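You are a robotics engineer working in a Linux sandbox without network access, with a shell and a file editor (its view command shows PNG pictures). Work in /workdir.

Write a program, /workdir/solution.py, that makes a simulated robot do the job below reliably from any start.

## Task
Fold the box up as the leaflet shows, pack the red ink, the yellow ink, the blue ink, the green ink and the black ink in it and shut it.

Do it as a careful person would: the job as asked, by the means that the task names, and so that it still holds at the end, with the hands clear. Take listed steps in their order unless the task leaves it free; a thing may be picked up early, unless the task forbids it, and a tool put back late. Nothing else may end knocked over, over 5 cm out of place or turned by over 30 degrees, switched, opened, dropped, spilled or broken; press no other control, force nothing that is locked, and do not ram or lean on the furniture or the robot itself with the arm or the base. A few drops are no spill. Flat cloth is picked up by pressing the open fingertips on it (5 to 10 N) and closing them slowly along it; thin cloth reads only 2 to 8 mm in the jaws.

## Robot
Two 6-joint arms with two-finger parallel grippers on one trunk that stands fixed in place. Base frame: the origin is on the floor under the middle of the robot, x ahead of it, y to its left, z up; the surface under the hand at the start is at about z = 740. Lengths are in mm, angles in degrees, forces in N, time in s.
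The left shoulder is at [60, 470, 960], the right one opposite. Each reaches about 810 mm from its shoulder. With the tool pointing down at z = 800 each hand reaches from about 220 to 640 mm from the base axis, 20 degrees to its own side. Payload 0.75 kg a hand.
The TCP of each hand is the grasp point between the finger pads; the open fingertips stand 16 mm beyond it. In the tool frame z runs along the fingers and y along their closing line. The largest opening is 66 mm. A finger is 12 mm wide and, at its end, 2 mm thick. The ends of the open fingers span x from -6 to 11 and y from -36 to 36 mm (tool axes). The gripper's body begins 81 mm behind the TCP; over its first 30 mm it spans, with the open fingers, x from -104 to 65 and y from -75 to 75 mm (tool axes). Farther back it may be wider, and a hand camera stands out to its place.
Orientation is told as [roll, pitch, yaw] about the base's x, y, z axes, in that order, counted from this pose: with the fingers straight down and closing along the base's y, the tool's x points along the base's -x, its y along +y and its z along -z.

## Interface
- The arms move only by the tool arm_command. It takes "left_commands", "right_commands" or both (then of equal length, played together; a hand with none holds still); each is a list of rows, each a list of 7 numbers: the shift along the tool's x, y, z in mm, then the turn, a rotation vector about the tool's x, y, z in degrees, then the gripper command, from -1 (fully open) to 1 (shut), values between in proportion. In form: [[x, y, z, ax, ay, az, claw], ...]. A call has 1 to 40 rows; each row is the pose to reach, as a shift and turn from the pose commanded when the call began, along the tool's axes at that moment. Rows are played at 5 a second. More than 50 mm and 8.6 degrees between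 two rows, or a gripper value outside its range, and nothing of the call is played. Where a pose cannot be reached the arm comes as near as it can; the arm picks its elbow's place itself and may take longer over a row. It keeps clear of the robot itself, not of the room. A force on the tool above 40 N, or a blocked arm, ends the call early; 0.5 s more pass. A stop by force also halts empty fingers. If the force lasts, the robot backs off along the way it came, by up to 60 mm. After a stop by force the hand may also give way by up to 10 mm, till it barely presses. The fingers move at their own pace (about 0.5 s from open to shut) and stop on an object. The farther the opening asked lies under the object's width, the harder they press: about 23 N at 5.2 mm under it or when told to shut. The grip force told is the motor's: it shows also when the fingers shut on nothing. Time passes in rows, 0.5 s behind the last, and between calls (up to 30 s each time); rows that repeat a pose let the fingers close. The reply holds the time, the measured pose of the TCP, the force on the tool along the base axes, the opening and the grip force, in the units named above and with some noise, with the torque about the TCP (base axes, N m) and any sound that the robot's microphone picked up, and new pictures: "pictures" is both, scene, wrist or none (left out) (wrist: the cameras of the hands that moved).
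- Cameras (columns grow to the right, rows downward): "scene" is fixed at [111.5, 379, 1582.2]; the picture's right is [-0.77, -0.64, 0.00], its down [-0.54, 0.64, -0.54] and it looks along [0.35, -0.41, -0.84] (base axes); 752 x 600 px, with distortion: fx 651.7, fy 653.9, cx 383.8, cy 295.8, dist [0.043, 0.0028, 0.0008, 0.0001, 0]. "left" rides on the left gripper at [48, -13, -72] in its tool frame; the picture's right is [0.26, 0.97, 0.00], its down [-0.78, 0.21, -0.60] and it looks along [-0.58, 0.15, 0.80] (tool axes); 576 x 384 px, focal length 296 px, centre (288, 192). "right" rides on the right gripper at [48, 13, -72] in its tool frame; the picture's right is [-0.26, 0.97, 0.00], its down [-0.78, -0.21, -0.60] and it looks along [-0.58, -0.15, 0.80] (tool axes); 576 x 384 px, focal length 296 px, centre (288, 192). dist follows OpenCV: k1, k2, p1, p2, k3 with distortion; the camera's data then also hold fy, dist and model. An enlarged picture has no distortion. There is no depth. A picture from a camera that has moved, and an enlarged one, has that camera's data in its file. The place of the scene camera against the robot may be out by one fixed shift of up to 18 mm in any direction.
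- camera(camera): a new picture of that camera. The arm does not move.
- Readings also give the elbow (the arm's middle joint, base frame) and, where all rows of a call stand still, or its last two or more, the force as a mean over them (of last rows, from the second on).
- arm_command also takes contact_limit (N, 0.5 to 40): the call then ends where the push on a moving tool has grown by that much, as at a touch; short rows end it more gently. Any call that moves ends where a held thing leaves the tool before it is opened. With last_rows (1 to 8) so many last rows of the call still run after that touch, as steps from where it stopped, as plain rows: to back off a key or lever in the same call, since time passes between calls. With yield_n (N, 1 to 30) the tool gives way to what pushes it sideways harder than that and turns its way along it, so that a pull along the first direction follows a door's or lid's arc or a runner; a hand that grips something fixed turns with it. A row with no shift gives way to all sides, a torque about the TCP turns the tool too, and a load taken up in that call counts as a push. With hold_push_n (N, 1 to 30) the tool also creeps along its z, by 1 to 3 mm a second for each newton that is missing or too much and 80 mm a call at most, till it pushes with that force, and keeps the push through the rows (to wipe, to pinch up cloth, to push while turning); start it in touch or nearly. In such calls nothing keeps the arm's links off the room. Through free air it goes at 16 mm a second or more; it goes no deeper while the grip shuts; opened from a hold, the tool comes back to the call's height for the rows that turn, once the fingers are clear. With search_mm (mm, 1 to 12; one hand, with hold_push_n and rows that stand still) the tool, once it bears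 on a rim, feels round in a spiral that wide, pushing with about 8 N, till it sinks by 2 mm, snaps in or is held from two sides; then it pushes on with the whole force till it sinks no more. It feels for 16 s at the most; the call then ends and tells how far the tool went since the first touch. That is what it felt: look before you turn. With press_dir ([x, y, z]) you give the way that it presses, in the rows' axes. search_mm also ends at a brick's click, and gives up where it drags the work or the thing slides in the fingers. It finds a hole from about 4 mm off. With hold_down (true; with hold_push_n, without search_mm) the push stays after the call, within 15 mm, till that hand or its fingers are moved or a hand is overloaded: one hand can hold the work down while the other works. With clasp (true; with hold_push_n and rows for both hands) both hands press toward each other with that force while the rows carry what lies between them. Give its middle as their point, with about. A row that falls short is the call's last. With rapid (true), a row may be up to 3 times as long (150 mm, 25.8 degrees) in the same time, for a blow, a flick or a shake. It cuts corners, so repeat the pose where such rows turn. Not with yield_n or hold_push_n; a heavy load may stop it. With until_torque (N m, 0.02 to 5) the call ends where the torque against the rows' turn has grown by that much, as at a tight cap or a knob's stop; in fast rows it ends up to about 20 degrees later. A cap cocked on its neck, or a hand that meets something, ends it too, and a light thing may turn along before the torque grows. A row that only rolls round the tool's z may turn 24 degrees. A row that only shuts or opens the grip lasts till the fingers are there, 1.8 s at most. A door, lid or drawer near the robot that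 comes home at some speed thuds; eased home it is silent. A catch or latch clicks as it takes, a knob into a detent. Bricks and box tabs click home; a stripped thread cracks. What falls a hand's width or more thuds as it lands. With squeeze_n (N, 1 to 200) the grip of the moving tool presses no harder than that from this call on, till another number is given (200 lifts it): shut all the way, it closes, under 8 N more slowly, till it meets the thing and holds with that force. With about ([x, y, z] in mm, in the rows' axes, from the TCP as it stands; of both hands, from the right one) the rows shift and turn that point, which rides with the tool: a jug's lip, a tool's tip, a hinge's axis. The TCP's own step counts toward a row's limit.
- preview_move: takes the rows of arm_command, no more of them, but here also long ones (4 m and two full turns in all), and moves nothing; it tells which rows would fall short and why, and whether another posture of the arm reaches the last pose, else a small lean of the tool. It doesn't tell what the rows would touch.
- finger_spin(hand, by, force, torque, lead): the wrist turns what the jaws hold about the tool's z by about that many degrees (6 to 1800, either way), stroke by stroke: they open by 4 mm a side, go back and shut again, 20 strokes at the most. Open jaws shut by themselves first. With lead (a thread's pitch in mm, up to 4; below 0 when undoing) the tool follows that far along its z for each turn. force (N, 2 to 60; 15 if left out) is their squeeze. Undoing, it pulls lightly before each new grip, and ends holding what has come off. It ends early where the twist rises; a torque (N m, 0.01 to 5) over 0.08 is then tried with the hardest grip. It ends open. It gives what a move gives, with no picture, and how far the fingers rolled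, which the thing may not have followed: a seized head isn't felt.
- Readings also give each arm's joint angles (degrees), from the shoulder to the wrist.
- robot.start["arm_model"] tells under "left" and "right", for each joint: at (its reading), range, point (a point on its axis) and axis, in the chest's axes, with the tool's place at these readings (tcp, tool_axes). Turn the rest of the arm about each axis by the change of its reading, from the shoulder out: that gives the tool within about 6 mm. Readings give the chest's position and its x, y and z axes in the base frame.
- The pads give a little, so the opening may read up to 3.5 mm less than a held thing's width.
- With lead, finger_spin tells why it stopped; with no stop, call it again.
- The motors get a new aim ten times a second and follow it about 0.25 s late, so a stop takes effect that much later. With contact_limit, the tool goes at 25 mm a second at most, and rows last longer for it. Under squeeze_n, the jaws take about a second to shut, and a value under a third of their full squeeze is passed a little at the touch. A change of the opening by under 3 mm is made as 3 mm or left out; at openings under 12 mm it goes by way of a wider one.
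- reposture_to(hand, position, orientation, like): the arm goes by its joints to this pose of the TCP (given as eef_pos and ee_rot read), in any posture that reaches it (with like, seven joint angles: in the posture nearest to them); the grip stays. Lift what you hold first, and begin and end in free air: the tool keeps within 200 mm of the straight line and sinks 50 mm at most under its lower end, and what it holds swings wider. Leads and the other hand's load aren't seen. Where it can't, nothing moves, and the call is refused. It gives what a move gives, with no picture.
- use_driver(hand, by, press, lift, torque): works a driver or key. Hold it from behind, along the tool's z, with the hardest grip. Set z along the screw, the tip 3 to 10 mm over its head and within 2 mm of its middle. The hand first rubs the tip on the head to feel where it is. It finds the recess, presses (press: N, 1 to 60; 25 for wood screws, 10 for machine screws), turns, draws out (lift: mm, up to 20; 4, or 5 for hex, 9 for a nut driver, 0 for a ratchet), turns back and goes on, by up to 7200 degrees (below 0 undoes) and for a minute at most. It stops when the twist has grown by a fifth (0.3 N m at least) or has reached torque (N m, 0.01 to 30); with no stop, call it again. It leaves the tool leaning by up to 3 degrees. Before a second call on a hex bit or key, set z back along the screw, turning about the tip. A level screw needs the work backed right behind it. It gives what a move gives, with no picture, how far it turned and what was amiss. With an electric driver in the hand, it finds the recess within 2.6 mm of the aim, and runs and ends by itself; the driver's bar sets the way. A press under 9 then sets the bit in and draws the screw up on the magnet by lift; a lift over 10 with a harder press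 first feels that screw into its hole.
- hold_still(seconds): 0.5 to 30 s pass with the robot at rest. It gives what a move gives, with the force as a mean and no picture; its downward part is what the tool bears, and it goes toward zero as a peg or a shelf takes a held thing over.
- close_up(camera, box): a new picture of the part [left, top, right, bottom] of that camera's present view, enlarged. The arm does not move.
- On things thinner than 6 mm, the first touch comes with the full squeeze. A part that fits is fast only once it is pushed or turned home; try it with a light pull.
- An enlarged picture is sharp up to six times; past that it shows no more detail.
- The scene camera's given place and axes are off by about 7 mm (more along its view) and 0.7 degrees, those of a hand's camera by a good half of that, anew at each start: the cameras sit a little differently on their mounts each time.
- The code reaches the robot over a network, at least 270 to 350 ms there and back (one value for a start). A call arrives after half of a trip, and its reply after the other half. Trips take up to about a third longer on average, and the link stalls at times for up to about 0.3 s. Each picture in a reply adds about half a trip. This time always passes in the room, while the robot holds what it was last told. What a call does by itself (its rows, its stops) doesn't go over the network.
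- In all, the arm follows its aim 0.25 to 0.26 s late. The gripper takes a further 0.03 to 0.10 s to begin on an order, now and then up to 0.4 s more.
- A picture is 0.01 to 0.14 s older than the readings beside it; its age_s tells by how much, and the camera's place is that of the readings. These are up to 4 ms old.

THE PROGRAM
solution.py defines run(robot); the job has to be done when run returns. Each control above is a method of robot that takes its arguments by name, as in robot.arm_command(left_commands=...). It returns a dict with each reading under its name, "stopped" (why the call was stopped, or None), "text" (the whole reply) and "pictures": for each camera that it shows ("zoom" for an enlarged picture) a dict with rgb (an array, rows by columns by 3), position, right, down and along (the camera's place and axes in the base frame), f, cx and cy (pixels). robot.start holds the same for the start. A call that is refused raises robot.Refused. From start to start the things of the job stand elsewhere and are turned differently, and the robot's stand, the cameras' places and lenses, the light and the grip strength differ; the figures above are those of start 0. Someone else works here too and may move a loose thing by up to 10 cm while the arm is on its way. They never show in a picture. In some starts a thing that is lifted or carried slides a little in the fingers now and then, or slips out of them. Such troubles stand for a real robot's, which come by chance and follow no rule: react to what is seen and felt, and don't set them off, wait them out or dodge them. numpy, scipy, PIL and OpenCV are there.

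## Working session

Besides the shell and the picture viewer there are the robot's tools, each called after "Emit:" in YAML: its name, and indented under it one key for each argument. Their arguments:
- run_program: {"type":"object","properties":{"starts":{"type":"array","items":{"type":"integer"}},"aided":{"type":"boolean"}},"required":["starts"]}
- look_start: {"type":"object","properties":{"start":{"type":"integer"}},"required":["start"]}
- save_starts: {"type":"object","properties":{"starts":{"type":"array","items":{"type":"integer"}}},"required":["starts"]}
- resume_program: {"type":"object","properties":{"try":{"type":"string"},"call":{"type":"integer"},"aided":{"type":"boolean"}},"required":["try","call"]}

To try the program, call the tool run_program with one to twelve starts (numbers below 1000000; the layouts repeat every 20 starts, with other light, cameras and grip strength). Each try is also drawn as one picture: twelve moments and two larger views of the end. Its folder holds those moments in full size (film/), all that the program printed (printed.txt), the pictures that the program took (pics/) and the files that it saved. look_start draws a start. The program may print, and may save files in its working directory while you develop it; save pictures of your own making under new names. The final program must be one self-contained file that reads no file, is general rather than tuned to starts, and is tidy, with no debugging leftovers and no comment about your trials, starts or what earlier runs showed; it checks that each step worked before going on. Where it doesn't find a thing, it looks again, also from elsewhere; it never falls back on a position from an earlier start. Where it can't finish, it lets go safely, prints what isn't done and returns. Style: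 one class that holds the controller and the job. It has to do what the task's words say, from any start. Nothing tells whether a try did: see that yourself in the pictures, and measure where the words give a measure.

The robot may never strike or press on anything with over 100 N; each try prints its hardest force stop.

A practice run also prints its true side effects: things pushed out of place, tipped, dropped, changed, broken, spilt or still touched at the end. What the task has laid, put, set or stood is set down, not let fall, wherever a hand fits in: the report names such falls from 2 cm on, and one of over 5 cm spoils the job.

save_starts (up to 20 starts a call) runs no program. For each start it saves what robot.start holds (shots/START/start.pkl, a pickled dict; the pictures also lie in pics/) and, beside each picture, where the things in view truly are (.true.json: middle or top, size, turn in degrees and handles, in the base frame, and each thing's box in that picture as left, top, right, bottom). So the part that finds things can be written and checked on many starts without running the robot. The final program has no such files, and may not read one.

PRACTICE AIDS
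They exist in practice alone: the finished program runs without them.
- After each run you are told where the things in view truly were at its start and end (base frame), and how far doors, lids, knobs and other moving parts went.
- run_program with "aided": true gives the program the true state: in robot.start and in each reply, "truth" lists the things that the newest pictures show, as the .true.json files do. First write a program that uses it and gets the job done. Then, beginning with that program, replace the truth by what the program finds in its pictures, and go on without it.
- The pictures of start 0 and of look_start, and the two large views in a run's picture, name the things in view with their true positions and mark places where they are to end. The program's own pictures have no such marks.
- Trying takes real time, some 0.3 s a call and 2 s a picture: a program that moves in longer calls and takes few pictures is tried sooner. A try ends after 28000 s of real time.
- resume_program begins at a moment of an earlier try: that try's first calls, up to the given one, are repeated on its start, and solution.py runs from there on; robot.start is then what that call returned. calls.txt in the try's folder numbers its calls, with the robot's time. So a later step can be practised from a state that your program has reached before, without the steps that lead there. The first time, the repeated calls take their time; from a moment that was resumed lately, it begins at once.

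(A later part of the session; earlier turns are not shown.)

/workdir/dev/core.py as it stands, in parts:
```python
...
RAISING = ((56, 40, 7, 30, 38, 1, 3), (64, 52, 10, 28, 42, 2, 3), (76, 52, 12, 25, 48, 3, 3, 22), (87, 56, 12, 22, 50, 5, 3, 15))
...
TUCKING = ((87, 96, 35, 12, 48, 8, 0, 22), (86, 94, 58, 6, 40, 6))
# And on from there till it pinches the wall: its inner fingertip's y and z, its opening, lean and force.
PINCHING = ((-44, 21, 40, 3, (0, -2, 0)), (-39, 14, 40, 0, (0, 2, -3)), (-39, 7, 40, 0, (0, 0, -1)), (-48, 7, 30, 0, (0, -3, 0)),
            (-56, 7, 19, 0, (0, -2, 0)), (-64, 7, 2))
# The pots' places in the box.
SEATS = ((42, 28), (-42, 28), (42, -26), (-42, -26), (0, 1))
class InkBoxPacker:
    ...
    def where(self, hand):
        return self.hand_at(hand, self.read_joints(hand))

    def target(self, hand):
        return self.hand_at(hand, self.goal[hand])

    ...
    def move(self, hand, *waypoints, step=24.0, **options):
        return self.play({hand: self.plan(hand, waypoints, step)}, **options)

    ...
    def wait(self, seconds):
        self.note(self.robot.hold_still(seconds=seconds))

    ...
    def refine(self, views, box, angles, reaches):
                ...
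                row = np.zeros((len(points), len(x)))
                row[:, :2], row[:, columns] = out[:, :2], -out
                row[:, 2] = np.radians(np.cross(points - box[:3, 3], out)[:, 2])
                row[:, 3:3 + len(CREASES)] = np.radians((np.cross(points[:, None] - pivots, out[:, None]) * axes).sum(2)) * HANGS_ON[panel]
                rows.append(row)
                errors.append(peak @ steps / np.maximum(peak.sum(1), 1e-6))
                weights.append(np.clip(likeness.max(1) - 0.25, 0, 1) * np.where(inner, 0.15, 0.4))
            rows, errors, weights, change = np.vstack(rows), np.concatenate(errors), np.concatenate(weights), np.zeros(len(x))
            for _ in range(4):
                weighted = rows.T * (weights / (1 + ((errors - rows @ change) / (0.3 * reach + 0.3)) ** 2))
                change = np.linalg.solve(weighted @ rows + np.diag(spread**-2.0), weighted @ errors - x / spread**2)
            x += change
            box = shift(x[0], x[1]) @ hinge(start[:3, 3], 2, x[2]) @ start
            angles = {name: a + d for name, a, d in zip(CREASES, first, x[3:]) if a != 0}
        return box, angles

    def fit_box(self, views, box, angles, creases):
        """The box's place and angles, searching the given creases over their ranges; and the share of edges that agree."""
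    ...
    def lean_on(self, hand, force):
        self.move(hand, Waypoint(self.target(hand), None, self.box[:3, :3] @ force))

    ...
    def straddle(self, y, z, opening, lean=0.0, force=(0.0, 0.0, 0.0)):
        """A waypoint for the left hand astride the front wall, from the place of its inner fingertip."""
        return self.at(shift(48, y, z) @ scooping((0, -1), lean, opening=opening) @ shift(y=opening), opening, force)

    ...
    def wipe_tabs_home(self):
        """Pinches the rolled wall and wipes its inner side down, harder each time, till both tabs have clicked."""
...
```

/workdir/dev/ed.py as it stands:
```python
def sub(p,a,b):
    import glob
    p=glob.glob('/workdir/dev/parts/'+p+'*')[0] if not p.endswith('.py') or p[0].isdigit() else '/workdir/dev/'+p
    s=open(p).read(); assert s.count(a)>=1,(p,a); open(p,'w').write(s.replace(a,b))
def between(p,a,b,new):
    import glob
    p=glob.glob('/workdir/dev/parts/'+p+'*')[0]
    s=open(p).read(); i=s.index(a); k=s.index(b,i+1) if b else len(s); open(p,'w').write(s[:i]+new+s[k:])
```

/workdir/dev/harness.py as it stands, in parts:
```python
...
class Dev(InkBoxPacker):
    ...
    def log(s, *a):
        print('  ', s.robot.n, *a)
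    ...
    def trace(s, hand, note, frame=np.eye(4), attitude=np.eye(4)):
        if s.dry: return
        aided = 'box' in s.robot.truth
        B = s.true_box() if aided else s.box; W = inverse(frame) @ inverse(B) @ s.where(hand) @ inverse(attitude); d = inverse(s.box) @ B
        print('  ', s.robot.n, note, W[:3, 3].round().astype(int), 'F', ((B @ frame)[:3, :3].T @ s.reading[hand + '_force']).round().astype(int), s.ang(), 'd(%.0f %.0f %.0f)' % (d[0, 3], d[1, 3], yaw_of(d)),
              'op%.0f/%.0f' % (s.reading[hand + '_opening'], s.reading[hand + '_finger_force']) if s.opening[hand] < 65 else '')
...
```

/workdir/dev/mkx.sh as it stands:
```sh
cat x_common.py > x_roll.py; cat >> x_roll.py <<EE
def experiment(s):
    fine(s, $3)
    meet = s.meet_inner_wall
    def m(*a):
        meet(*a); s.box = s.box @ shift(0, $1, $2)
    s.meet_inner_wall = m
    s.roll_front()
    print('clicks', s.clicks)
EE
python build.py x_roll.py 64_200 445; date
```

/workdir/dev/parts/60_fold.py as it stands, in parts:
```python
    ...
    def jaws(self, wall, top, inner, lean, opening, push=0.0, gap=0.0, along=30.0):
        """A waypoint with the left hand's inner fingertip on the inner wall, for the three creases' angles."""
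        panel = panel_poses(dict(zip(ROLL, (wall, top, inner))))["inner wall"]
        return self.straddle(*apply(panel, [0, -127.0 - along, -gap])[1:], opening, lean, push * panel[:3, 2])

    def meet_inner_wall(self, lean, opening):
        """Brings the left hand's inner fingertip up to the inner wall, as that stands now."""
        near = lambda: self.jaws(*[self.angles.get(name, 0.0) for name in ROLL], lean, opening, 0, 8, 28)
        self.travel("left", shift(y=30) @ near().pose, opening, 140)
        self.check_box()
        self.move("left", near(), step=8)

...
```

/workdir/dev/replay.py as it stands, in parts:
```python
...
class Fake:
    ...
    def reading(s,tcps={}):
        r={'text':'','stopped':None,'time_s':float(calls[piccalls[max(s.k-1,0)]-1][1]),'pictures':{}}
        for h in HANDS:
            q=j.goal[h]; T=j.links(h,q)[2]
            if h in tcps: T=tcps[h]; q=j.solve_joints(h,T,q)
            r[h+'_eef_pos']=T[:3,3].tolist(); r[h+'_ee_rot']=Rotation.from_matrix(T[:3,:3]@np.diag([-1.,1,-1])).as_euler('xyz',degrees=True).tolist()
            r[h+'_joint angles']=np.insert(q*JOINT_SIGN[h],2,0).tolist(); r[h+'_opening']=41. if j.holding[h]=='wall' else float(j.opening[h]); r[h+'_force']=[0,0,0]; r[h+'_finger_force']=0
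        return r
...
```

```bash
cd /workdir/dev; cat > /tmp/e.py <<'E'
from ed import *
between('05','RAISING =','# And on from there','''RAISING = ((56, 40, 7, 30, 38, 1, 3), (64, 52, 10, 28, 42, 2, 3), (72, 52, 12, 25, 48, 3, 3, 22), (80, 56, 12, 22, 50, 4, 3, 16))
PRESSING = ((79, 76, 14, 20, 50, 9, 2, 15), (81, 96, 18, 18, 50, 12, 1, 15))
LEVERING = ((80, 56, 12, 20, 50, 2, 3, 16), (80, 62, 12, 20, 54, 2, 4, 30), (81, 90, 16, 18, 54, 6))
TUCKING = ((85, 95, 35, 12, 48, 7, 0, 27), (86, 94, 58, 6, 40, 6))
''')
between('60','        way = [w for w in RAISING','        # That press holds','''        way = [w for w in RAISING if sum(w[:3]) > wall + top + inner + 8 or w == RAISING[-1]]
        if inner > 30:
            way = [(angle, top, inner + 3, 26, 44, 5, 1, 20) for angle in np.linspace(wall, 86, 5)]
        follow = lambda rows, step: self.move("left", *[self.jaws(*w[:2], max(w[2], inner), *w[3:]) for w in rows], step=step)
        self.meet_inner_wall(*way[0][3:5])
        follow(way, 6)
        # Pressed close to its crease, the inner wall takes the wall's top down on the ears. Where they jam, a longer lever frees them.
        follow(PRESSING, 3)
        self.trace("left", "pressed")
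        self.log("lag", (self.where("left") - self.target("left"))[2, 3])
        if (self.where("left") - self.target("left"))[2, 3] > 5.0:
            follow(LEVERING, 4)
''')
between('60','        self.move("left", *[self.jaws(*w[:2], max(w[2], inner), *w[3:]) for w in TUCKING]','        self.trace("left", "rolled")','        follow(TUCKING, 2)\n')
E
PYTHONPATH=. python /tmp/e.py; sed -n '/def roll_front/,/def wipe_tabs/p' parts/60_fold.py; bash mkx.sh -4 -2 False
```

```text
    def roll_front(self):
        """Rolls the front wall over the ears between the left hand's fingers and wipes it down till its tabs click."""
        self.hold_for_front("roll")
        self.lean_on("right", (0, -4, -18))
        wall, top, inner = (self.angles.get(name, 0.0) for name in ROLL)
        way = [w for w in RAISING if sum(w[:3]) > wall + top + inner + 8 or w == RAISING[-1]]
        if inner > 30:
            way = [(angle, top, inner + 3, 26, 44, 5, 1, 20) for angle in np.linspace(wall, 86, 5)]
        follow = lambda rows, step: self.move("left", *[self.jaws(*w[:2], max(w[2], inner), *w[3:]) for w in rows], step=step)
        self.meet_inner_wall(*way[0][3:5])
        follow(way, 6)
        # Pressed close to its crease, the inner wall takes the wall's top down on the ears. Where they jam, a longer lever frees them.
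        follow(PRESSING, 3)
        self.trace("left", "pressed")
        self.log("lag", (self.where("left") - self.target("left"))[2, 3])
        if (self.where("left") - self.target("left"))[2, 3] > 5.0:
            follow(LEVERING, 4)
        # That press holds the box on the table while the right hand makes room.
        attitude, self.holding["right"] = facing(275, 48, 90), (0, 62)
        self.move("right", self.target("right"), *[self.at(shift(0, y, z) @ attitude) for y, z in ((40, 15), (62, 12), (62, 5))],
                  self.at(shift(0, 62, 5) @ attitude, None, (0, 0, -15)), step=10)
        follow(TUCKING, 2)
        self.trace("left", "rolled")
        self.wipe_tabs_home()
        if not self.clicks:
            self.lean_on("right", (0, 0, -9))
            self.move("left", self.straddle(-12, 14, FULL_OPEN), step=5)
            self.holding["left"] = "astride"
            self.angles.update(zip(ROLL, (50.0, 38.0, 60.0)))
        self.let_go("left")
        self.let_go("right")
        self.find_box("front wall", *([] if self.clicks else ["inner wall"]))
        if self.angles["front wall"] < 80:
            self.clicks, self.set_creases = 0, set()

    def wipe_tabs_home(self):
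resume 064_start200 call 445
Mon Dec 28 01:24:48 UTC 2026
```

Emit:
resume_program:
  try: "064_start200"
  call: 445
  aided: true

```text
start 200: the program ran to its end; ended at 940 s after 41 calls; force stops 0; side effects: none; picture: runs/076_start200/film.png
truly, at the start (base frame, mm): box middle [421.0, -100.0, 741.0], turned 155.0 degrees; red ink middle [296.0, 247.0, 750.0], turned -162.0 degrees; box inside top [421.0, -102.0, 743.0], turned 155.0 degrees; yellow ink middle [378.0, 156.0, 750.0], turned 130.0 degrees; blue ink middle [463.0, 159.0, 750.0], turned -46.0 degrees; green ink middle [456.0, 235.0, 750.0], turned 123.0 degrees; black ink middle [619.0, 200.0, 750.0], turned -156.0 degrees; box right side middle [317.0, -50.0, 741.0], turned to 0.0 degrees (shut 90.0, open 0.0); box right front ear middle [359.0, 37.0, 741.0], turned to -0.0 degrees (shut 90.0, open 0.0); box right back ear middle [276.0, -137.0, 741.0], turned to 0.0 degrees (shut 90.0, open 0.0); box front wall middle [463.0, -14.0, 741.0], turned to -0.0 degrees (shut 90.0, open 0.0); box back wall middle [380.0, -187.0, 741.0], turned to -0.0 degrees (shut 90.0, open 0.0); box wall top middle [474.0, 11.0, 741.0], turned to -0.0 degrees (shut 90.0, open 0.0); box inner wall middle [486.0, 35.0, 741.0], turned to -0.0 degrees (shut 90.0, open 0.0); box left side middle [526.0, -150.0, 741.0], turned to 0.0 degrees (shut 90.0, open 0.0); box right lid wing middle [245.0, -226.0, 741.0], turned to 0.0 degrees (shut 90.0, open 0.0)
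truly, at the end (base frame, mm): box middle [350.0, -93.0, 742.0], turned -179.0 degrees; red ink middle [296.0, 247.0, 750.0], turned -162.0 degrees; box inside top [350.0, -94.0, 743.0], turned -179.0 degrees; yellow ink middle [378.0, 156.0, 750.0], turned 130.0 degrees; blue ink middle [463.0, 159.0, 750.0], turned -46.0 degrees; green ink middle [456.0, 235.0, 750.0], turned 123.0 degrees; black ink middle [619.0, 200.0, 750.0], turned -156.0 degrees; box wall top middle [348.0, -24.0, 790.0], turned to 80.0 degrees (shut 90.0, open 0.0); box right front ear middle [286.0, -25.0, 766.0], turned to 89.6 degrees (shut 90.0, open 0.0); box left back ear middle [416.0, -160.0, 766.0], turned to 88.6 degrees (shut 90.0, open 0.0); box right back ear middle [286.0, -162.0, 766.0], turned to 89.3 degrees (shut 90.0, open 0.0); box inner wall middle [348.0, -28.0, 767.0], turned to 99.0 degrees (shut 90.0, open 0.0); box front wall middle [348.0, -21.0, 766.0], turned to 89.5 degrees (shut 90.0, open 0.0); box back wall middle [351.0, -188.0, 742.0], turned to -0.1 degrees (shut 90.0, open 0.0); box right side middle [258.0, -94.0, 766.0], turned to 88.7 degrees (shut 90.0, open 0.0); box left side middle [442.0, -91.0, 766.0], turned to 88.7 degrees (shut 90.0, open 0.0)
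truly, parts that move: box right side turns from 90 (shut) to 0 (open) degrees: 0 at the start, 0 to 90 on the way, 88.7 at the end; box right front ear turns from 90 (shut) to 0 (open) degrees: -0 at the start, -0 to 114.5 on the way, 89.6 at the end; box right back ear turns from 90 (shut) to 0 (open) degrees: 0 at the start, 0 to 89.4 on the way, 89.3 at the end; box front wall turns from 90 (shut) to 0 (open) degrees: -0 at the start, -0 to 93.3 on the way, 89.5 at the end; box back wall turns from 90 (shut) to 0 (open) degrees: -0 at the start, -0.7 to 0.2 on the way, -0.1 at the end; box wall top turns from 90 (shut) to 0 (open) degrees: -0 at the start, -0 to 96.8 on the way, 80 at the end; box inner wall turns from 90 (shut) to 0 (open) degrees: -0 at the start, -0 to 108.5 on the way, 99 at the end; box left side turns from 90 (shut) to 0 (open) degrees: 0 at the start, 0 to 90 on the way, 88.7 at the end
END t938 486
```

```bash
tail -n +7 $(ls -d /workdir/runs/0*|tail -1)/trace.txt
```

```text
   458 r in [-201  150] out [-202  150] F [ 4 -2] op66/0 | 43 27 6 | sides 82 81 ears 85 86 d(0 -0 1) tilt 0 R [22  4] 21
   463 see q0.86 (340 -99 181)  e(1 -0 -0)  | 
   464 l in [-127   63] out [-160   44] F [-8  2] op38/0 | 43 27 6 | sides 82 81 ears 85 86 d(-1 0 0) tilt 0 R [22  4] 22
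   465 l in [-69  65] out [-114   46] F [-10   6] op48/0 | 85 39 8 | sides 82 81 ears 89 88 d(-1 4 0) tilt 0 R [22  4] 22
   466 l in [-63  54] out [-111   39] F [-18  23] op51/0 | 93 66 7 | sides 81 82 ears 114 112 d(-1 4 0) tilt 0 R [22  4] 20
   466 lag 8.465478115116525
   467 l in [-49  56] out [-99  39] F [-16  18] op53/0 | 92 45 45 | sides 82 82 ears 100 98 d(-1 4 0) tilt 0 R [22  4] 22
   468 r in [-49  53] out [-100   36] F [-11  16] op54/0 | 91 52 44 | sides 84 84 ears 100 98 d(-2 5 0) tilt 0 R [56  4] 22
   469 l in [-55  25] out [-97  20] F [-7  6] op41/3 | 89 97 62 | sides 90 90 ears 90 90 d(-2 5 0) tilt 0 R [56  4] 23
   470 l in [-55   8] out [-73   8] F [12  0] op18/20 | 89 78 90 | sides 89 89 ears 90 90 d(-2 4 -1) tilt 0 R [56  4] 21
   471 r in [-57   8] out [-72   8] F [11  0] op16/16 | 89 74 97 | sides 89 89 ears 90 90 d(-2 4 -1) tilt 0 R [56  5] 1
   473 l in [-65   8] out [-74   8] F [22 18] op8/22 | 90 73 107 | sides 88 88 ears 90 90 d(-2 6 0) tilt 0 R [54  6] -2
   475 l in [-65   8] out [-73   7] F [10 22] op8/22 | 90 78 102 | sides 89 89 ears 90 90 d(-2 5 0) tilt 0 R [55  6] -2
   ! 476 ['heard: click, click']
   477 l in [-65   7] out [-73   7] F [10 -5] op8/22 | 90 80 100 | sides 89 89 ears 90 90 d(-3 3 0) tilt 0 R [56  6] -1
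   479 l in [-60  18] out [-86  18] F [-2 -6] op26/0 | 90 80 99 | sides 89 89 ears 90 90 d(-3 3 0) tilt 0 R [56  7] -3
   480 l in [-60 120] out [-86 120] F [-3 -6] op26/0 | 90 80 99 | sides 89 89 ears 90 90 d(-3 3 0) tilt 0 R [56  7] -2
   481 r in [-60 123] out [-86 123] F [-2 -5] op26/0 | 90 80 99 | sides 89 89 ears 90 90 d(-3 3 0) tilt 0 R [59 18] -7
   482 r in [-59 124] out [-85 124] F [ 0 -6] op26/0 | 90 80 99 | sides 89 89 ears 90 90 d(-3 3 0) tilt 0 R [ 60 115] -6
   486 see q0.91 (343 -95 181) fw:92 e(0 -3 -0)  | fw=90 wt=80 ffe=90 nfe=90 iw=99 fs=89 ns=89
clicks 2
END t938 486
```

```bash
cd /workdir/dev; cat > /tmp/e.py <<'E'
from ed import *
between('05','RAISING =','TUCKING =','''RAISING = ((56, 40, 7, 30, 38, 1, 3), (64, 52, 10, 28, 42, 2, 3), (76, 52, 12, 25, 48, 3, 3, 24), (87, 58, 12, 22, 50, 5, 3, 19))
PRESSING = ((88, 76, 14, 20, 50, 8, 2, 18), (88, 94, 16, 18, 50, 10, 1, 18))
LEVERING = ((88, 56, 12, 20, 50, 2, 3, 18), (88, 58, 16, 20, 54, 3, 3, 28), (81, 90, 16, 18, 54, 6))
''')
E
PYTHONPATH=. python /tmp/e.py; bash mkx.sh 0 0 True
```

```text
resume 064_start200 call 445
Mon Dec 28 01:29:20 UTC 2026
```

Emit:
resume_program:
  try: "064_start200"
  call: 445
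  aided: true

```text
start 200: the program ran to its end; ended at 950 s after 54 calls; force stops 1, the hardest at 40 N; side effects: none; picture: runs/077_start200/film.png
truly, at the start (base frame, mm): box middle [421.0, -100.0, 741.0], turned 155.0 degrees; red ink middle [296.0, 247.0, 750.0], turned -162.0 degrees; box inside top [421.0, -102.0, 743.0], turned 155.0 degrees; yellow ink middle [378.0, 156.0, 750.0], turned 130.0 degrees; blue ink middle [463.0, 159.0, 750.0], turned -46.0 degrees; green ink middle [456.0, 235.0, 750.0], turned 123.0 degrees; black ink middle [619.0, 200.0, 750.0], turned -156.0 degrees; box right side middle [317.0, -50.0, 741.0], turned to 0.0 degrees (shut 90.0, open 0.0); box right front ear middle [359.0, 37.0, 741.0], turned to -0.0 degrees (shut 90.0, open 0.0); box right back ear middle [276.0, -137.0, 741.0], turned to 0.0 degrees (shut 90.0, open 0.0); box front wall middle [463.0, -14.0, 741.0], turned to -0.0 degrees (shut 90.0, open 0.0); box back wall middle [380.0, -187.0, 741.0], turned to -0.0 degrees (shut 90.0, open 0.0); box wall top middle [474.0, 11.0, 741.0], turned to -0.0 degrees (shut 90.0, open 0.0); box inner wall middle [486.0, 35.0, 741.0], turned to -0.0 degrees (shut 90.0, open 0.0); box left side middle [526.0, -150.0, 741.0], turned to 0.0 degrees (shut 90.0, open 0.0); box right lid wing middle [245.0, -226.0, 741.0], turned to 0.0 degrees (shut 90.0, open 0.0)
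truly, at the end (base frame, mm): box middle [350.0, -97.0, 741.0], turned -179.0 degrees; red ink middle [296.0, 247.0, 750.0], turned -162.0 degrees; box inside top [350.0, -99.0, 743.0], turned -179.0 degrees; yellow ink middle [378.0, 156.0, 750.0], turned 130.0 degrees; blue ink middle [463.0, 159.0, 750.0], turned -46.0 degrees; green ink middle [456.0, 235.0, 750.0], turned 123.0 degrees; black ink middle [619.0, 200.0, 750.0], turned -156.0 degrees; box wall top middle [348.0, -28.0, 790.0], turned to 80.3 degrees (shut 90.0, open 0.0); box right front ear middle [286.0, -30.0, 766.0], turned to 89.6 degrees (shut 90.0, open 0.0); box inner wall middle [348.0, -32.0, 767.0], turned to 98.7 degrees (shut 90.0, open 0.0); box front wall middle [348.0, -25.0, 766.0], turned to 89.5 degrees (shut 90.0, open 0.0); box left back ear middle [416.0, -165.0, 766.0], turned to 88.6 degrees (shut 90.0, open 0.0); box right back ear middle [286.0, -167.0, 766.0], turned to 89.3 degrees (shut 90.0, open 0.0); box right side middle [258.0, -99.0, 766.0], turned to 88.8 degrees (shut 90.0, open 0.0); box back wall middle [351.0, -193.0, 742.0], turned to 0.0 degrees (shut 90.0, open 0.0); box left side middle [442.0, -95.0, 766.0], turned to 88.7 degrees (shut 90.0, open 0.0)
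truly, parts that move: box right side turns from 90 (shut) to 0 (open) degrees: 0 at the start, 0 to 90 on the way, 88.8 at the end; box right front ear turns from 90 (shut) to 0 (open) degrees: -0 at the start, -0 to 94.6 on the way, 89.6 at the end; box right back ear turns from 90 (shut) to 0 (open) degrees: 0 at the start, 0 to 89.4 on the way, 89.3 at the end; box front wall turns from 90 (shut) to 0 (open) degrees: -0 at the start, -0 to 89.9 on the way, 89.5 at the end; box back wall turns from 90 (shut) to 0 (open) degrees: -0 at the start, -0 to 3.7 on the way, 0 at the end; box wall top turns from 90 (shut) to 0 (open) degrees: -0 at the start, -0 to 97.7 on the way, 80.3 at the end; box inner wall turns from 90 (shut) to 0 (open) degrees: -0 at the start, -0 to 109.1 on the way, 98.7 at the end; box left side turns from 90 (shut) to 0 (open) degrees: 0 at the start, 0 to 90 on the way, 88.7 at the end
END t948 499
```

```bash
tail -n +9 $(ls -d /workdir/runs/0*|tail -1)/trace.txt; cd /workdir/dev; bash mkx.sh 4 2 False
```

```text
   464 l in [-127   63] out [-160   44] F [-8  2] op38/0 | 43 27 6 | sides 82 81 ears 85 86 d(-1 0 0) tilt 0 R [22  4] 21
   465 l in [-98  76] out [-130   57] F [-9  2] op38/0 | 61 28 6 | sides 82 81 ears 85 86 d(-1 0 0) tilt 0 R [22  4] 21
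   466 l in [-78  76] out [-113   57] F [-11   3] op41/0 | 75 32 7 | sides 82 81 ears 86 86 d(-1 0 0) tilt 0 R [22  4] 22
   467 l in [-65  73] out [-108   53] F [-11   6] op48/0 | 80 41 10 | sides 82 81 ears 88 88 d(-1 0 0) tilt 0 R [22  4] 22
   468 l in [-52  66] out [-100   47] F [-10   6] op51/1 | 89 49 12 | sides 82 81 ears 95 95 d(-1 0 0) tilt 0 R [22  4] 21
   469 l in [-51  53] out [-97  36] F [-7  8] op50/2 | 85 79 17 | sides 87 87 ears 91 91 d(-1 0 0) tilt 0 R [22  4] 21
   470 l in [-51  45] out [-99  30] F [-7 13] op50/2 | 85 91 24 | sides 90 90 ears 89 89 d(-1 0 0) tilt 0 R [22  4] 20
   470 lag -0.6306372231787236
   471 r in [-51  44] out [-99  29] F [-3 11] op50/3 | 86 91 26 | sides 90 90 ears 89 89 d(-1 0 0) tilt 0 R [61  5] 16
   472 l in [-49  33] out [-97  22] F [-9  8] op50/2 | 88 98 39 | sides 90 90 ears 90 90 d(-1 0 0) tilt 0 R [62  5] 17
   473 l in [-52  23] out [-93  19] F [-8  6] op41/2 | 89 98 57 | sides 90 90 ears 90 90 d(-1 0 0) tilt 0 R [62  5] 17
   474 l in [-44  23] out [-84  21] F [-12   5] op41/1 | 88 96 47 | sides 90 90 ears 90 90 d(-1 0 0) tilt 0 R [62  5] 18
   475 l in [-38  14] out [-78  14] F [-15   3] op40/0 | 88 96 47 | sides 90 90 ears 90 90 d(-1 0 0) tilt 0 R [62  5] 17
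   476 l in [-36   8] out [-77   8] F [-9  4] op41/1 | 88 96 48 | sides 90 90 ears 90 90 d(-1 0 0) tilt 0 R [62  5] 18
   477 l in [-47   5] out [-78   5] F [23 -7] op31/2 | 89 97 62 | sides 90 90 ears 90 90 d(-1 0 0) tilt 1 R [62  5] 20
   ! 478 ['stopped in row 1 (right hand): the force on the tool passed its limit at 40 N (the readings are from after the']
   478 l in [-48   6] out [-73   6] F [-8  0] op25/14 | 89 93 68 | sides 90 90 ears 90 90 d(-1 -1 -1) tilt 1 R [63  5] 4
   479 l in [-61  13] out [-73  13] F [ 7 -7] op12/16 | 90 70 106 | sides 89 89 ears 90 90 d(-2 1 0) tilt 4 R [61  6] 3
   480 l in [-56  19] out [-76  19] F [13 -6] op20/0 | 90 70 108 | sides 89 89 ears 90 90 d(-2 1 0) tilt 0 R [61  6] 2
   481 l in [-58  23] out [-78  23] F [ 2 -6] op20/0 | 90 70 108 | sides 89 89 ears 90 90 d(-2 1 0) tilt 0 R [61  6] 1
   483 l in [-64  24] out [-73  24] F [-10   7] op9/16 | 90 70 109 | sides 89 89 ears 90 90 d(-3 3 0) tilt 0 R [59  6] 1
   484 r in [-64  24] out [-73  24] F [-11   7] op9/18 | 90 70 109 | sides 89 89 ears 90 90 d(-3 3 0) tilt 0 R [59  5] 3
   486 l in [-64  18] out [-74  17] F [ 5 23] op10/18 | 90 70 109 | sides 89 88 ears 90 90 d(-3 3 0) tilt 0 R [59  5] 4
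   ! 487 ['heard: click, click']
   488 l in [-65  13] out [-73  13] F [ 6 -3] op9/16 | 90 81 100 | sides 89 89 ears 90 90 d(-3 3 0) tilt 0 R [59  5] 4
   490 l in [-56  12] out [-81  12] F [13 -4] op26/0 | 90 80 99 | sides 89 89 ears 90 90 d(-3 3 0) tilt 0 R [59  5] 3
   491 l in [-61  18] out [-86  18] F [-1 -6] op26/0 | 90 80 99 | sides 89 89 ears 90 90 d(-3 3 0) tilt 0 R [59  5] 3
   492 l in [-60  56] out [-85  57] F [-1 -5] op26/0 | 90 80 99 | sides 89 89 ears 90 90 d(-3 3 0) tilt 0 R [59  5] 4
   493 l in [-60 117] out [-86 117] F [-1 -5] op26/0 | 90 80 99 | sides 89 89 ears 90 90 d(-3 3 0) tilt 0 R [59  5] 4
   494 r in [-60 118] out [-86 118] F [-2 -6] op26/0 | 90 80 99 | sides 89 89 ears 90 90 d(-3 3 0) tilt 0 R [56 27] -7
   495 r in [-60 120] out [-85 119] F [ 1 -4] op26/0 | 90 80 99 | sides 89 89 ears 90 90 d(-3 3 0) tilt 0 R [ 57 125] -5
   499 see q0.84 (343 -103 180) fw:86 e(0 1 -1)  | fw=90 wt=80 ffe=90 nfe=90 iw=99 fs=89 ns=89
clicks 2
END t948 499
resume 064_start200 call 445
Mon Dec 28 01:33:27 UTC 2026
```

Emit:
resume_program:
  try: "064_start200"
  call: 445
  aided: true

```text
start 200: the program ran to its end; ended at 934 s after 38 calls; force stops 0; side effects: none; picture: runs/078_start200/film.png
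truly, at the start (base frame, mm): box middle [421.0, -100.0, 741.0], turned 155.0 degrees; red ink middle [296.0, 247.0, 750.0], turned -162.0 degrees; box inside top [421.0, -102.0, 743.0], turned 155.0 degrees; yellow ink middle [378.0, 156.0, 750.0], turned 130.0 degrees; blue ink middle [463.0, 159.0, 750.0], turned -46.0 degrees; green ink middle [456.0, 235.0, 750.0], turned 123.0 degrees; black ink middle [619.0, 200.0, 750.0], turned -156.0 degrees; box right side middle [317.0, -50.0, 741.0], turned to 0.0 degrees (shut 90.0, open 0.0); box right front ear middle [359.0, 37.0, 741.0], turned to -0.0 degrees (shut 90.0, open 0.0); box right back ear middle [276.0, -137.0, 741.0], turned to 0.0 degrees (shut 90.0, open 0.0); box front wall middle [463.0, -14.0, 741.0], turned to -0.0 degrees (shut 90.0, open 0.0); box back wall middle [380.0, -187.0, 741.0], turned to -0.0 degrees (shut 90.0, open 0.0); box wall top middle [474.0, 11.0, 741.0], turned to -0.0 degrees (shut 90.0, open 0.0); box inner wall middle [486.0, 35.0, 741.0], turned to -0.0 degrees (shut 90.0, open 0.0); box left side middle [526.0, -150.0, 741.0], turned to 0.0 degrees (shut 90.0, open 0.0); box right lid wing middle [245.0, -226.0, 741.0], turned to 0.0 degrees (shut 90.0, open 0.0)
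truly, at the end (base frame, mm): box middle [349.0, -101.0, 742.0], turned -179.0 degrees; red ink middle [296.0, 247.0, 750.0], turned -162.0 degrees; box inside top [349.0, -103.0, 743.0], turned -179.0 degrees; yellow ink middle [378.0, 156.0, 750.0], turned 130.0 degrees; blue ink middle [463.0, 159.0, 750.0], turned -46.0 degrees; green ink middle [456.0, 235.0, 750.0], turned 123.0 degrees; black ink middle [619.0, 200.0, 750.0], turned -156.0 degrees; box wall top middle [348.0, -32.0, 790.0], turned to 80.3 degrees (shut 90.0, open 0.0); box right front ear middle [285.0, -34.0, 766.0], turned to 89.6 degrees (shut 90.0, open 0.0); box left back ear middle [415.0, -169.0, 766.0], turned to 88.5 degrees (shut 90.0, open 0.0); box inner wall middle [348.0, -36.0, 767.0], turned to 98.8 degrees (shut 90.0, open 0.0); box front wall middle [348.0, -29.0, 766.0], turned to 89.5 degrees (shut 90.0, open 0.0); box right back ear middle [285.0, -171.0, 766.0], turned to 89.3 degrees (shut 90.0, open 0.0); box back wall middle [351.0, -197.0, 742.0], turned to -0.1 degrees (shut 90.0, open 0.0); box right side middle [257.0, -102.0, 766.0], turned to 88.7 degrees (shut 90.0, open 0.0); box left side middle [441.0, -99.0, 766.0], turned to 88.7 degrees (shut 90.0, open 0.0)
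truly, parts that move: box right side turns from 90 (shut) to 0 (open) degrees: 0 at the start, 0 to 90 on the way, 88.7 at the end; box right front ear turns from 90 (shut) to 0 (open) degrees: -0 at the start, -0 to 92.4 on the way, 89.6 at the end; box right back ear turns from 90 (shut) to 0 (open) degrees: 0 at the start, 0 to 89.4 on the way, 89.3 at the end; box front wall turns from 90 (shut) to 0 (open) degrees: -0 at the start, -0 to 89.6 on the way, 89.5 at the end; box back wall turns from 90 (shut) to 0 (open) degrees: -0 at the start, -0.7 to 0.9 on the way, -0.1 at the end; box wall top turns from 90 (shut) to 0 (open) degrees: -0 at the start, -0 to 97.4 on the way, 80.3 at the end; box inner wall turns from 90 (shut) to 0 (open) degrees: -0 at the start, -0 to 101 on the way, 98.8 at the end; box left side turns from 90 (shut) to 0 (open) degrees: 0 at the start, 0 to 89.8 on the way, 88.7 at the end
END t932 483
```

```bash
tail -n +9 $(ls -d /workdir/runs/0*|tail -1)/trace.txt
```

```text
   464 l in [-128   63] out [-161   44] F [-8  2] op38/0 | 43 27 6 | sides 82 81 ears 85 86 d(-1 1 0) tilt 0 R [22  4] 22
   465 l in [-50  68] out [-95  49] F [-10   6] op49/0 | 87 52 14 | sides 82 81 ears 92 93 d(-1 -3 0) tilt 0 R [22  4] 23
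   466 l in [-48  45] out [-94  30] F [-9 11] op49/1 | 84 90 24 | sides 90 90 ears 89 89 d(-1 -3 0) tilt 0 R [22  4] 22
   466 lag -2.8428873957383303
   467 r in [-47  43] out [-95  28] F [-1  8] op50/3 | 85 89 28 | sides 90 90 ears 89 89 d(-1 -3 0) tilt 0 R [66  5] 14
   468 l in [-49  23] out [-89  19] F [-9  5] op40/2 | 88 97 52 | sides 90 90 ears 90 90 d(-1 -3 0) tilt 0 R [66  5] 13
   469 l in [-50  11] out [-74  11] F [ 1 -4] op23/21 | 89 94 66 | sides 90 90 ears 90 90 d(-2 -2 0) tilt 0 R [67  4] 18
   470 r in [-53  12] out [-74  11] F [ 4 -3] op21/16 | 89 87 76 | sides 90 90 ears 90 90 d(-2 -0 0) tilt 0 R [65  6] -6
   472 l in [-64  11] out [-73  11] F [17 19] op8/20 | 90 80 101 | sides 89 89 ears 90 90 d(-2 4 0) tilt 0 R [61  7] -5
   ! 473 ['heard: click, click']
   474 l in [-65  12] out [-73  12] F [ 4 -5] op8/20 | 90 80 100 | sides 89 89 ears 90 90 d(-1 4 0) tilt 0 R [60  7] -5
   476 l in [-56  21] out [-83  21] F [10 -6] op26/0 | 90 80 99 | sides 89 89 ears 90 90 d(-2 4 0) tilt 0 R [60  8] -3
   477 l in [-59 119] out [-85 119] F [-1 -5] op26/0 | 90 80 99 | sides 89 89 ears 90 90 d(-2 4 0) tilt 0 R [60  8] -3
   478 r in [-59 120] out [-85 120] F [ 0 -4] op26/0 | 90 80 99 | sides 89 89 ears 90 90 d(-2 4 0) tilt 0 R [62 17] -8
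   479 r in [-58 121] out [-85 121] F [ 2 -5] op26/0 | 90 80 99 | sides 89 89 ears 90 90 d(-2 4 0) tilt 0 R [ 60 117] -6
   483 see q0.85 (341 -106 180) fw:90 e(1 -0 -1)  | fw=90 wt=80 ffe=90 nfe=90 iw=99 fs=89 ns=89
clicks 2
END t932 483
```

```bash
cd /workdir/dev; cat > /tmp/e.py <<'E'
from ed import *
between('05','# And on from there','# The pots\' places','''# And on from there till it pinches the wall: its inner fingertip's y and z, its opening, lean and force.
REACHING = ((-44, 21, 40, 3, (0, -2, 0)), (-39, 14, 40, 0, (0, 2, -3)), (-39, 7, 40, 0, (0, 0, -1)))
PINCHING = ((-48, 7, 30, 0, (0, -3, 0)), (-56, 7, 19, 0, (0, -2, 0)), (-64, 7, 2))
''')
sub('60','''        self.trace("left", "rolled")
        self.wipe_tabs_home()
''','''        self.trace("left", "rolled")
        self.move("left", *[self.straddle(*w) for w in REACHING], step=5)
        self.lean_on("right", (0, 0, -7))
        self.wipe_tabs_home()
''')
sub('60','''        for _ in range(4):
            with suppress(Stopped):
                self.move("left", *grasp, step=5)
                self.lean_on("right", (0, 0, -3))
                self.wait(1)
                self.trace("left", "pinched")
                if self.reading["left_opening"] > 18:
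                    return
''','''        for widest in (26, 26, 18, 18):
            with suppress(Stopped):
                self.move("left", *grasp, step=5)
                self.lean_on("right", (0, 0, -3))
                for _ in range(5):
                    self.wait(1)
                    if self.reading["left_opening"] < 12:
                        break
                self.trace("left", "pinched")
                if self.reading["left_opening"] > widest:
                    return
''')
E
PYTHONPATH=. python /tmp/e.py; bash mkx.sh -7 -2 False
```

```text
resume 064_start200 call 445
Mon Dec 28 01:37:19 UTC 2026
```

Emit:
resume_program:
  try: "064_start200"
  call: 445
  aided: true

```text
start 200: the program ran to its end; ended at 951 s after 49 calls; force stops 0; side effects: none; picture: runs/079_start200/film.png
truly, at the start (base frame, mm): box middle [421.0, -100.0, 741.0], turned 155.0 degrees; red ink middle [296.0, 247.0, 750.0], turned -162.0 degrees; box inside top [421.0, -102.0, 743.0], turned 155.0 degrees; yellow ink middle [378.0, 156.0, 750.0], turned 130.0 degrees; blue ink middle [463.0, 159.0, 750.0], turned -46.0 degrees; green ink middle [456.0, 235.0, 750.0], turned 123.0 degrees; black ink middle [619.0, 200.0, 750.0], turned -156.0 degrees; box right side middle [317.0, -50.0, 741.0], turned to 0.0 degrees (shut 90.0, open 0.0); box right front ear middle [359.0, 37.0, 741.0], turned to -0.0 degrees (shut 90.0, open 0.0); box right back ear middle [276.0, -137.0, 741.0], turned to 0.0 degrees (shut 90.0, open 0.0); box front wall middle [463.0, -14.0, 741.0], turned to -0.0 degrees (shut 90.0, open 0.0); box back wall middle [380.0, -187.0, 741.0], turned to -0.0 degrees (shut 90.0, open 0.0); box wall top middle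 [474.0, 11.0, 741.0], turned to -0.0 degrees (shut 90.0, open 0.0); box inner wall middle [486.0, 35.0, 741.0], turned to -0.0 degrees (shut 90.0, open 0.0); box left side middle [526.0, -150.0, 741.0], turned to 0.0 degrees (shut 90.0, open 0.0); box right lid wing middle [245.0, -226.0, 741.0], turned to 0.0 degrees (shut 90.0, open 0.0)
truly, at the end (base frame, mm): box middle [349.0, -89.0, 742.0], turned -179.0 degrees; red ink middle [296.0, 247.0, 750.0], turned -162.0 degrees; box inside top [349.0, -90.0, 743.0], turned -179.0 degrees; yellow ink middle [378.0, 156.0, 750.0], turned 130.0 degrees; blue ink middle [463.0, 159.0, 750.0], turned -46.0 degrees; green ink middle [456.0, 235.0, 750.0], turned 123.0 degrees; black ink middle [619.0, 200.0, 750.0], turned -156.0 degrees; box wall top middle [348.0, -20.0, 790.0], turned to 80.4 degrees (shut 90.0, open 0.0); box right front ear middle [285.0, -21.0, 766.0], turned to 89.6 degrees (shut 90.0, open 0.0); box inner wall middle [348.0, -24.0, 767.0], turned to 98.6 degrees (shut 90.0, open 0.0); box front wall middle [348.0, -17.0, 766.0], turned to 89.5 degrees (shut 90.0, open 0.0); box left back ear middle [415.0, -157.0, 766.0], turned to 88.4 degrees (shut 90.0, open 0.0); box right back ear middle [285.0, -159.0, 766.0], turned to 89.1 degrees (shut 90.0, open 0.0); box back wall middle [351.0, -185.0, 742.0], turned to -0.1 degrees (shut 90.0, open 0.0); box right side middle [257.0, -90.0, 766.0], turned to 89.0 degrees (shut 90.0, open 0.0); box left side middle [441.0, -87.0, 766.0], turned to 88.8 degrees (shut 90.0, open 0.0)
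truly, parts that move: box right side turns from 90 (shut) to 0 (open) degrees: 0 at the start, 0 to 90 on the way, 89 at the end; box right front ear turns from 90 (shut) to 0 (open) degrees: -0 at the start, -0 to 98.6 on the way, 89.6 at the end; box right back ear turns from 90 (shut) to 0 (open) degrees: 0 at the start, 0 to 89.4 on the way, 89.1 at the end; box front wall turns from 90 (shut) to 0 (open) degrees: -0 at the start, -0 to 91.4 on the way, 89.5 at the end; box back wall turns from 90 (shut) to 0 (open) degrees: -0 at the start, -0.3 to 1.1 on the way, -0.1 at the end; box wall top turns from 90 (shut) to 0 (open) degrees: -0 at the start, -0 to 97.4 on the way, 80.4 at the end; box inner wall turns from 90 (shut) to 0 (open) degrees: -0 at the start, -0 to 109.2 on the way, 98.6 at the end; box left side turns from 90 (shut) to 0 (open) degrees: 0 at the start, 0 to 90 on the way, 88.8 at the end
END t949 494
```

```bash
tail -n +9 $(ls -d /workdir/runs/0*|tail -1)/trace.txt
```

```text
   464 l in [-127   63] out [-160   44] F [-9  2] op38/0 | 43 27 6 | sides 82 81 ears 85 86 d(-1 0 0) tilt 0 R [21  4] 22
   465 l in [-59  64] out [-106   45] F [-10   7] op51/0 | 90 44 10 | sides 82 81 ears 95 96 d(-1 7 0) tilt 0 R [21  4] 22
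   466 l in [-54  55] out [-102   39] F [-16  22] op50/0 | 91 48 42 | sides 82 82 ears 98 98 d(-1 7 0) tilt 0 R [21  4] 21
   466 lag 11.07003220153058
   467 l in [-51  55] out [-101   38] F [-16  20] op53/0 | 91 49 42 | sides 83 82 ears 98 98 d(-1 7 0) tilt 0 R [21  4] 21
   468 r in [-50  53] out [-100   36] F [-12  16] op54/0 | 91 54 43 | sides 84 84 ears 99 98 d(-1 7 0) tilt 0 R [55  4] 19
   469 l in [-55  25] out [-97  21] F [-4  8] op42/3 | 89 97 61 | sides 90 90 ears 90 90 d(-1 7 0) tilt 0 R [55  4] 20
   470 l in [-45   7] out [-86   7] F [-12   5] op41/1 | 89 97 60 | sides 90 90 ears 90 90 d(-1 7 0) tilt 0 R [55  4] 20
   471 r in [-45   7] out [-85   6] F [-10   3] op41/1 | 89 97 60 | sides 90 90 ears 90 90 d(-1 7 0) tilt 0 R [55  5] 0
   472 l in [-54   8] out [-73   8] F [10 -4] op19/18 | 89 79 88 | sides 89 89 ears 90 90 d(-2 1 -1) tilt 1 R [62  6] -2
   473 r in [-65   9] out [-73   9] F [ 3 -5] op9/11 | 90 71 109 | sides 89 89 ears 90 90 d(-2 6 0) tilt 1 R [55  7] -2
   475 l in [-64   4] out [-74   4] F [11 17] op9/11 | 90 80 101 | sides 89 89 ears 90 90 d(-2 2 0) tilt 0 R [59  7] -3
   477 l in [-65   4] out [-74   4] F [12 23] op9/10 | 90 80 101 | sides 89 89 ears 90 90 d(-2 2 0) tilt 0 R [59  8] -3
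   479 l in [-65   4] out [-74   4] F [-6 24] op9/10 | 90 80 101 | sides 89 89 ears 90 90 d(-1 2 0) tilt 0 R [59  8] -3
   481 l in [-61   9] out [-81   9] F [-3 -4] op20/0 | 90 80 99 | sides 89 89 ears 90 90 d(-1 2 0) tilt 0 R [59  8] -3
   ! 482 ['heard: click, click']
   482 l in [-65  10] out [-73  10] F [-6  0] op9/15 | 90 81 100 | sides 89 89 ears 90 90 d(-2 1 0) tilt 0 R [60  8] -3
   483 r in [-64  11] out [-73  11] F [-6  0] op9/14 | 90 81 100 | sides 89 89 ears 90 90 d(-2 1 0) tilt 0 R [60  8] -2
   485 l in [-65  12] out [-73  12] F [-1 -3] op9/14 | 90 81 100 | sides 89 89 ears 90 90 d(-2 2 0) tilt 0 R [59  8] -2
   487 l in [-58  17] out [-83  17] F [-1 -4] op26/0 | 90 80 99 | sides 89 89 ears 90 90 d(-2 2 0) tilt 0 R [59  9] -2
   488 l in [-57 117] out [-83 117] F [-2 -6] op26/0 | 90 80 99 | sides 89 89 ears 90 90 d(-2 2 0) tilt 0 R [59  9] -1
   489 r in [-57 118] out [-83 118] F [-1 -5] op26/0 | 90 80 99 | sides 89 89 ears 90 90 d(-2 2 0) tilt 0 R [61 20] -6
   490 r in [-57 119] out [-82 119] F [ 2 -4] op26/0 | 90 80 99 | sides 89 89 ears 90 90 d(-2 2 0) tilt 0 R [ 62 118] -6
   494 see q0.90 (343 -91 181) fw:92 e(-0 -3 -0)  | fw=90 wt=80 ffe=90 nfe=90 iw=99 fs=89 ns=89
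clicks 2
END t949 494
```

```bash
cd /workdir/dev; sed -i '/self.log("lag"/d' parts/60_fold.py; rm -rf parts_v11; cp -r parts parts_v11; python dry.py 4 2>&1 | tail -n 5; python build.py final; cd ..; python -m py_compile solution.py; grep -n "ROLLING\|self.trace\|truth" solution.py; wc solution.py
```

```text
Traceback (most recent call last):
  File "/workdir/dev/dry.py", line 82, in <module>
    for n in eval(sys.argv[1]): dry(n,'v' in sys.argv[2:],next((a[2:] for a in sys.argv[2:] if a.startswith('u=')),None))
             ~~~~^^^^^^^^^^^^^
TypeError: 'int' object is not iterable
  1781  12053 101388 solution.py
```

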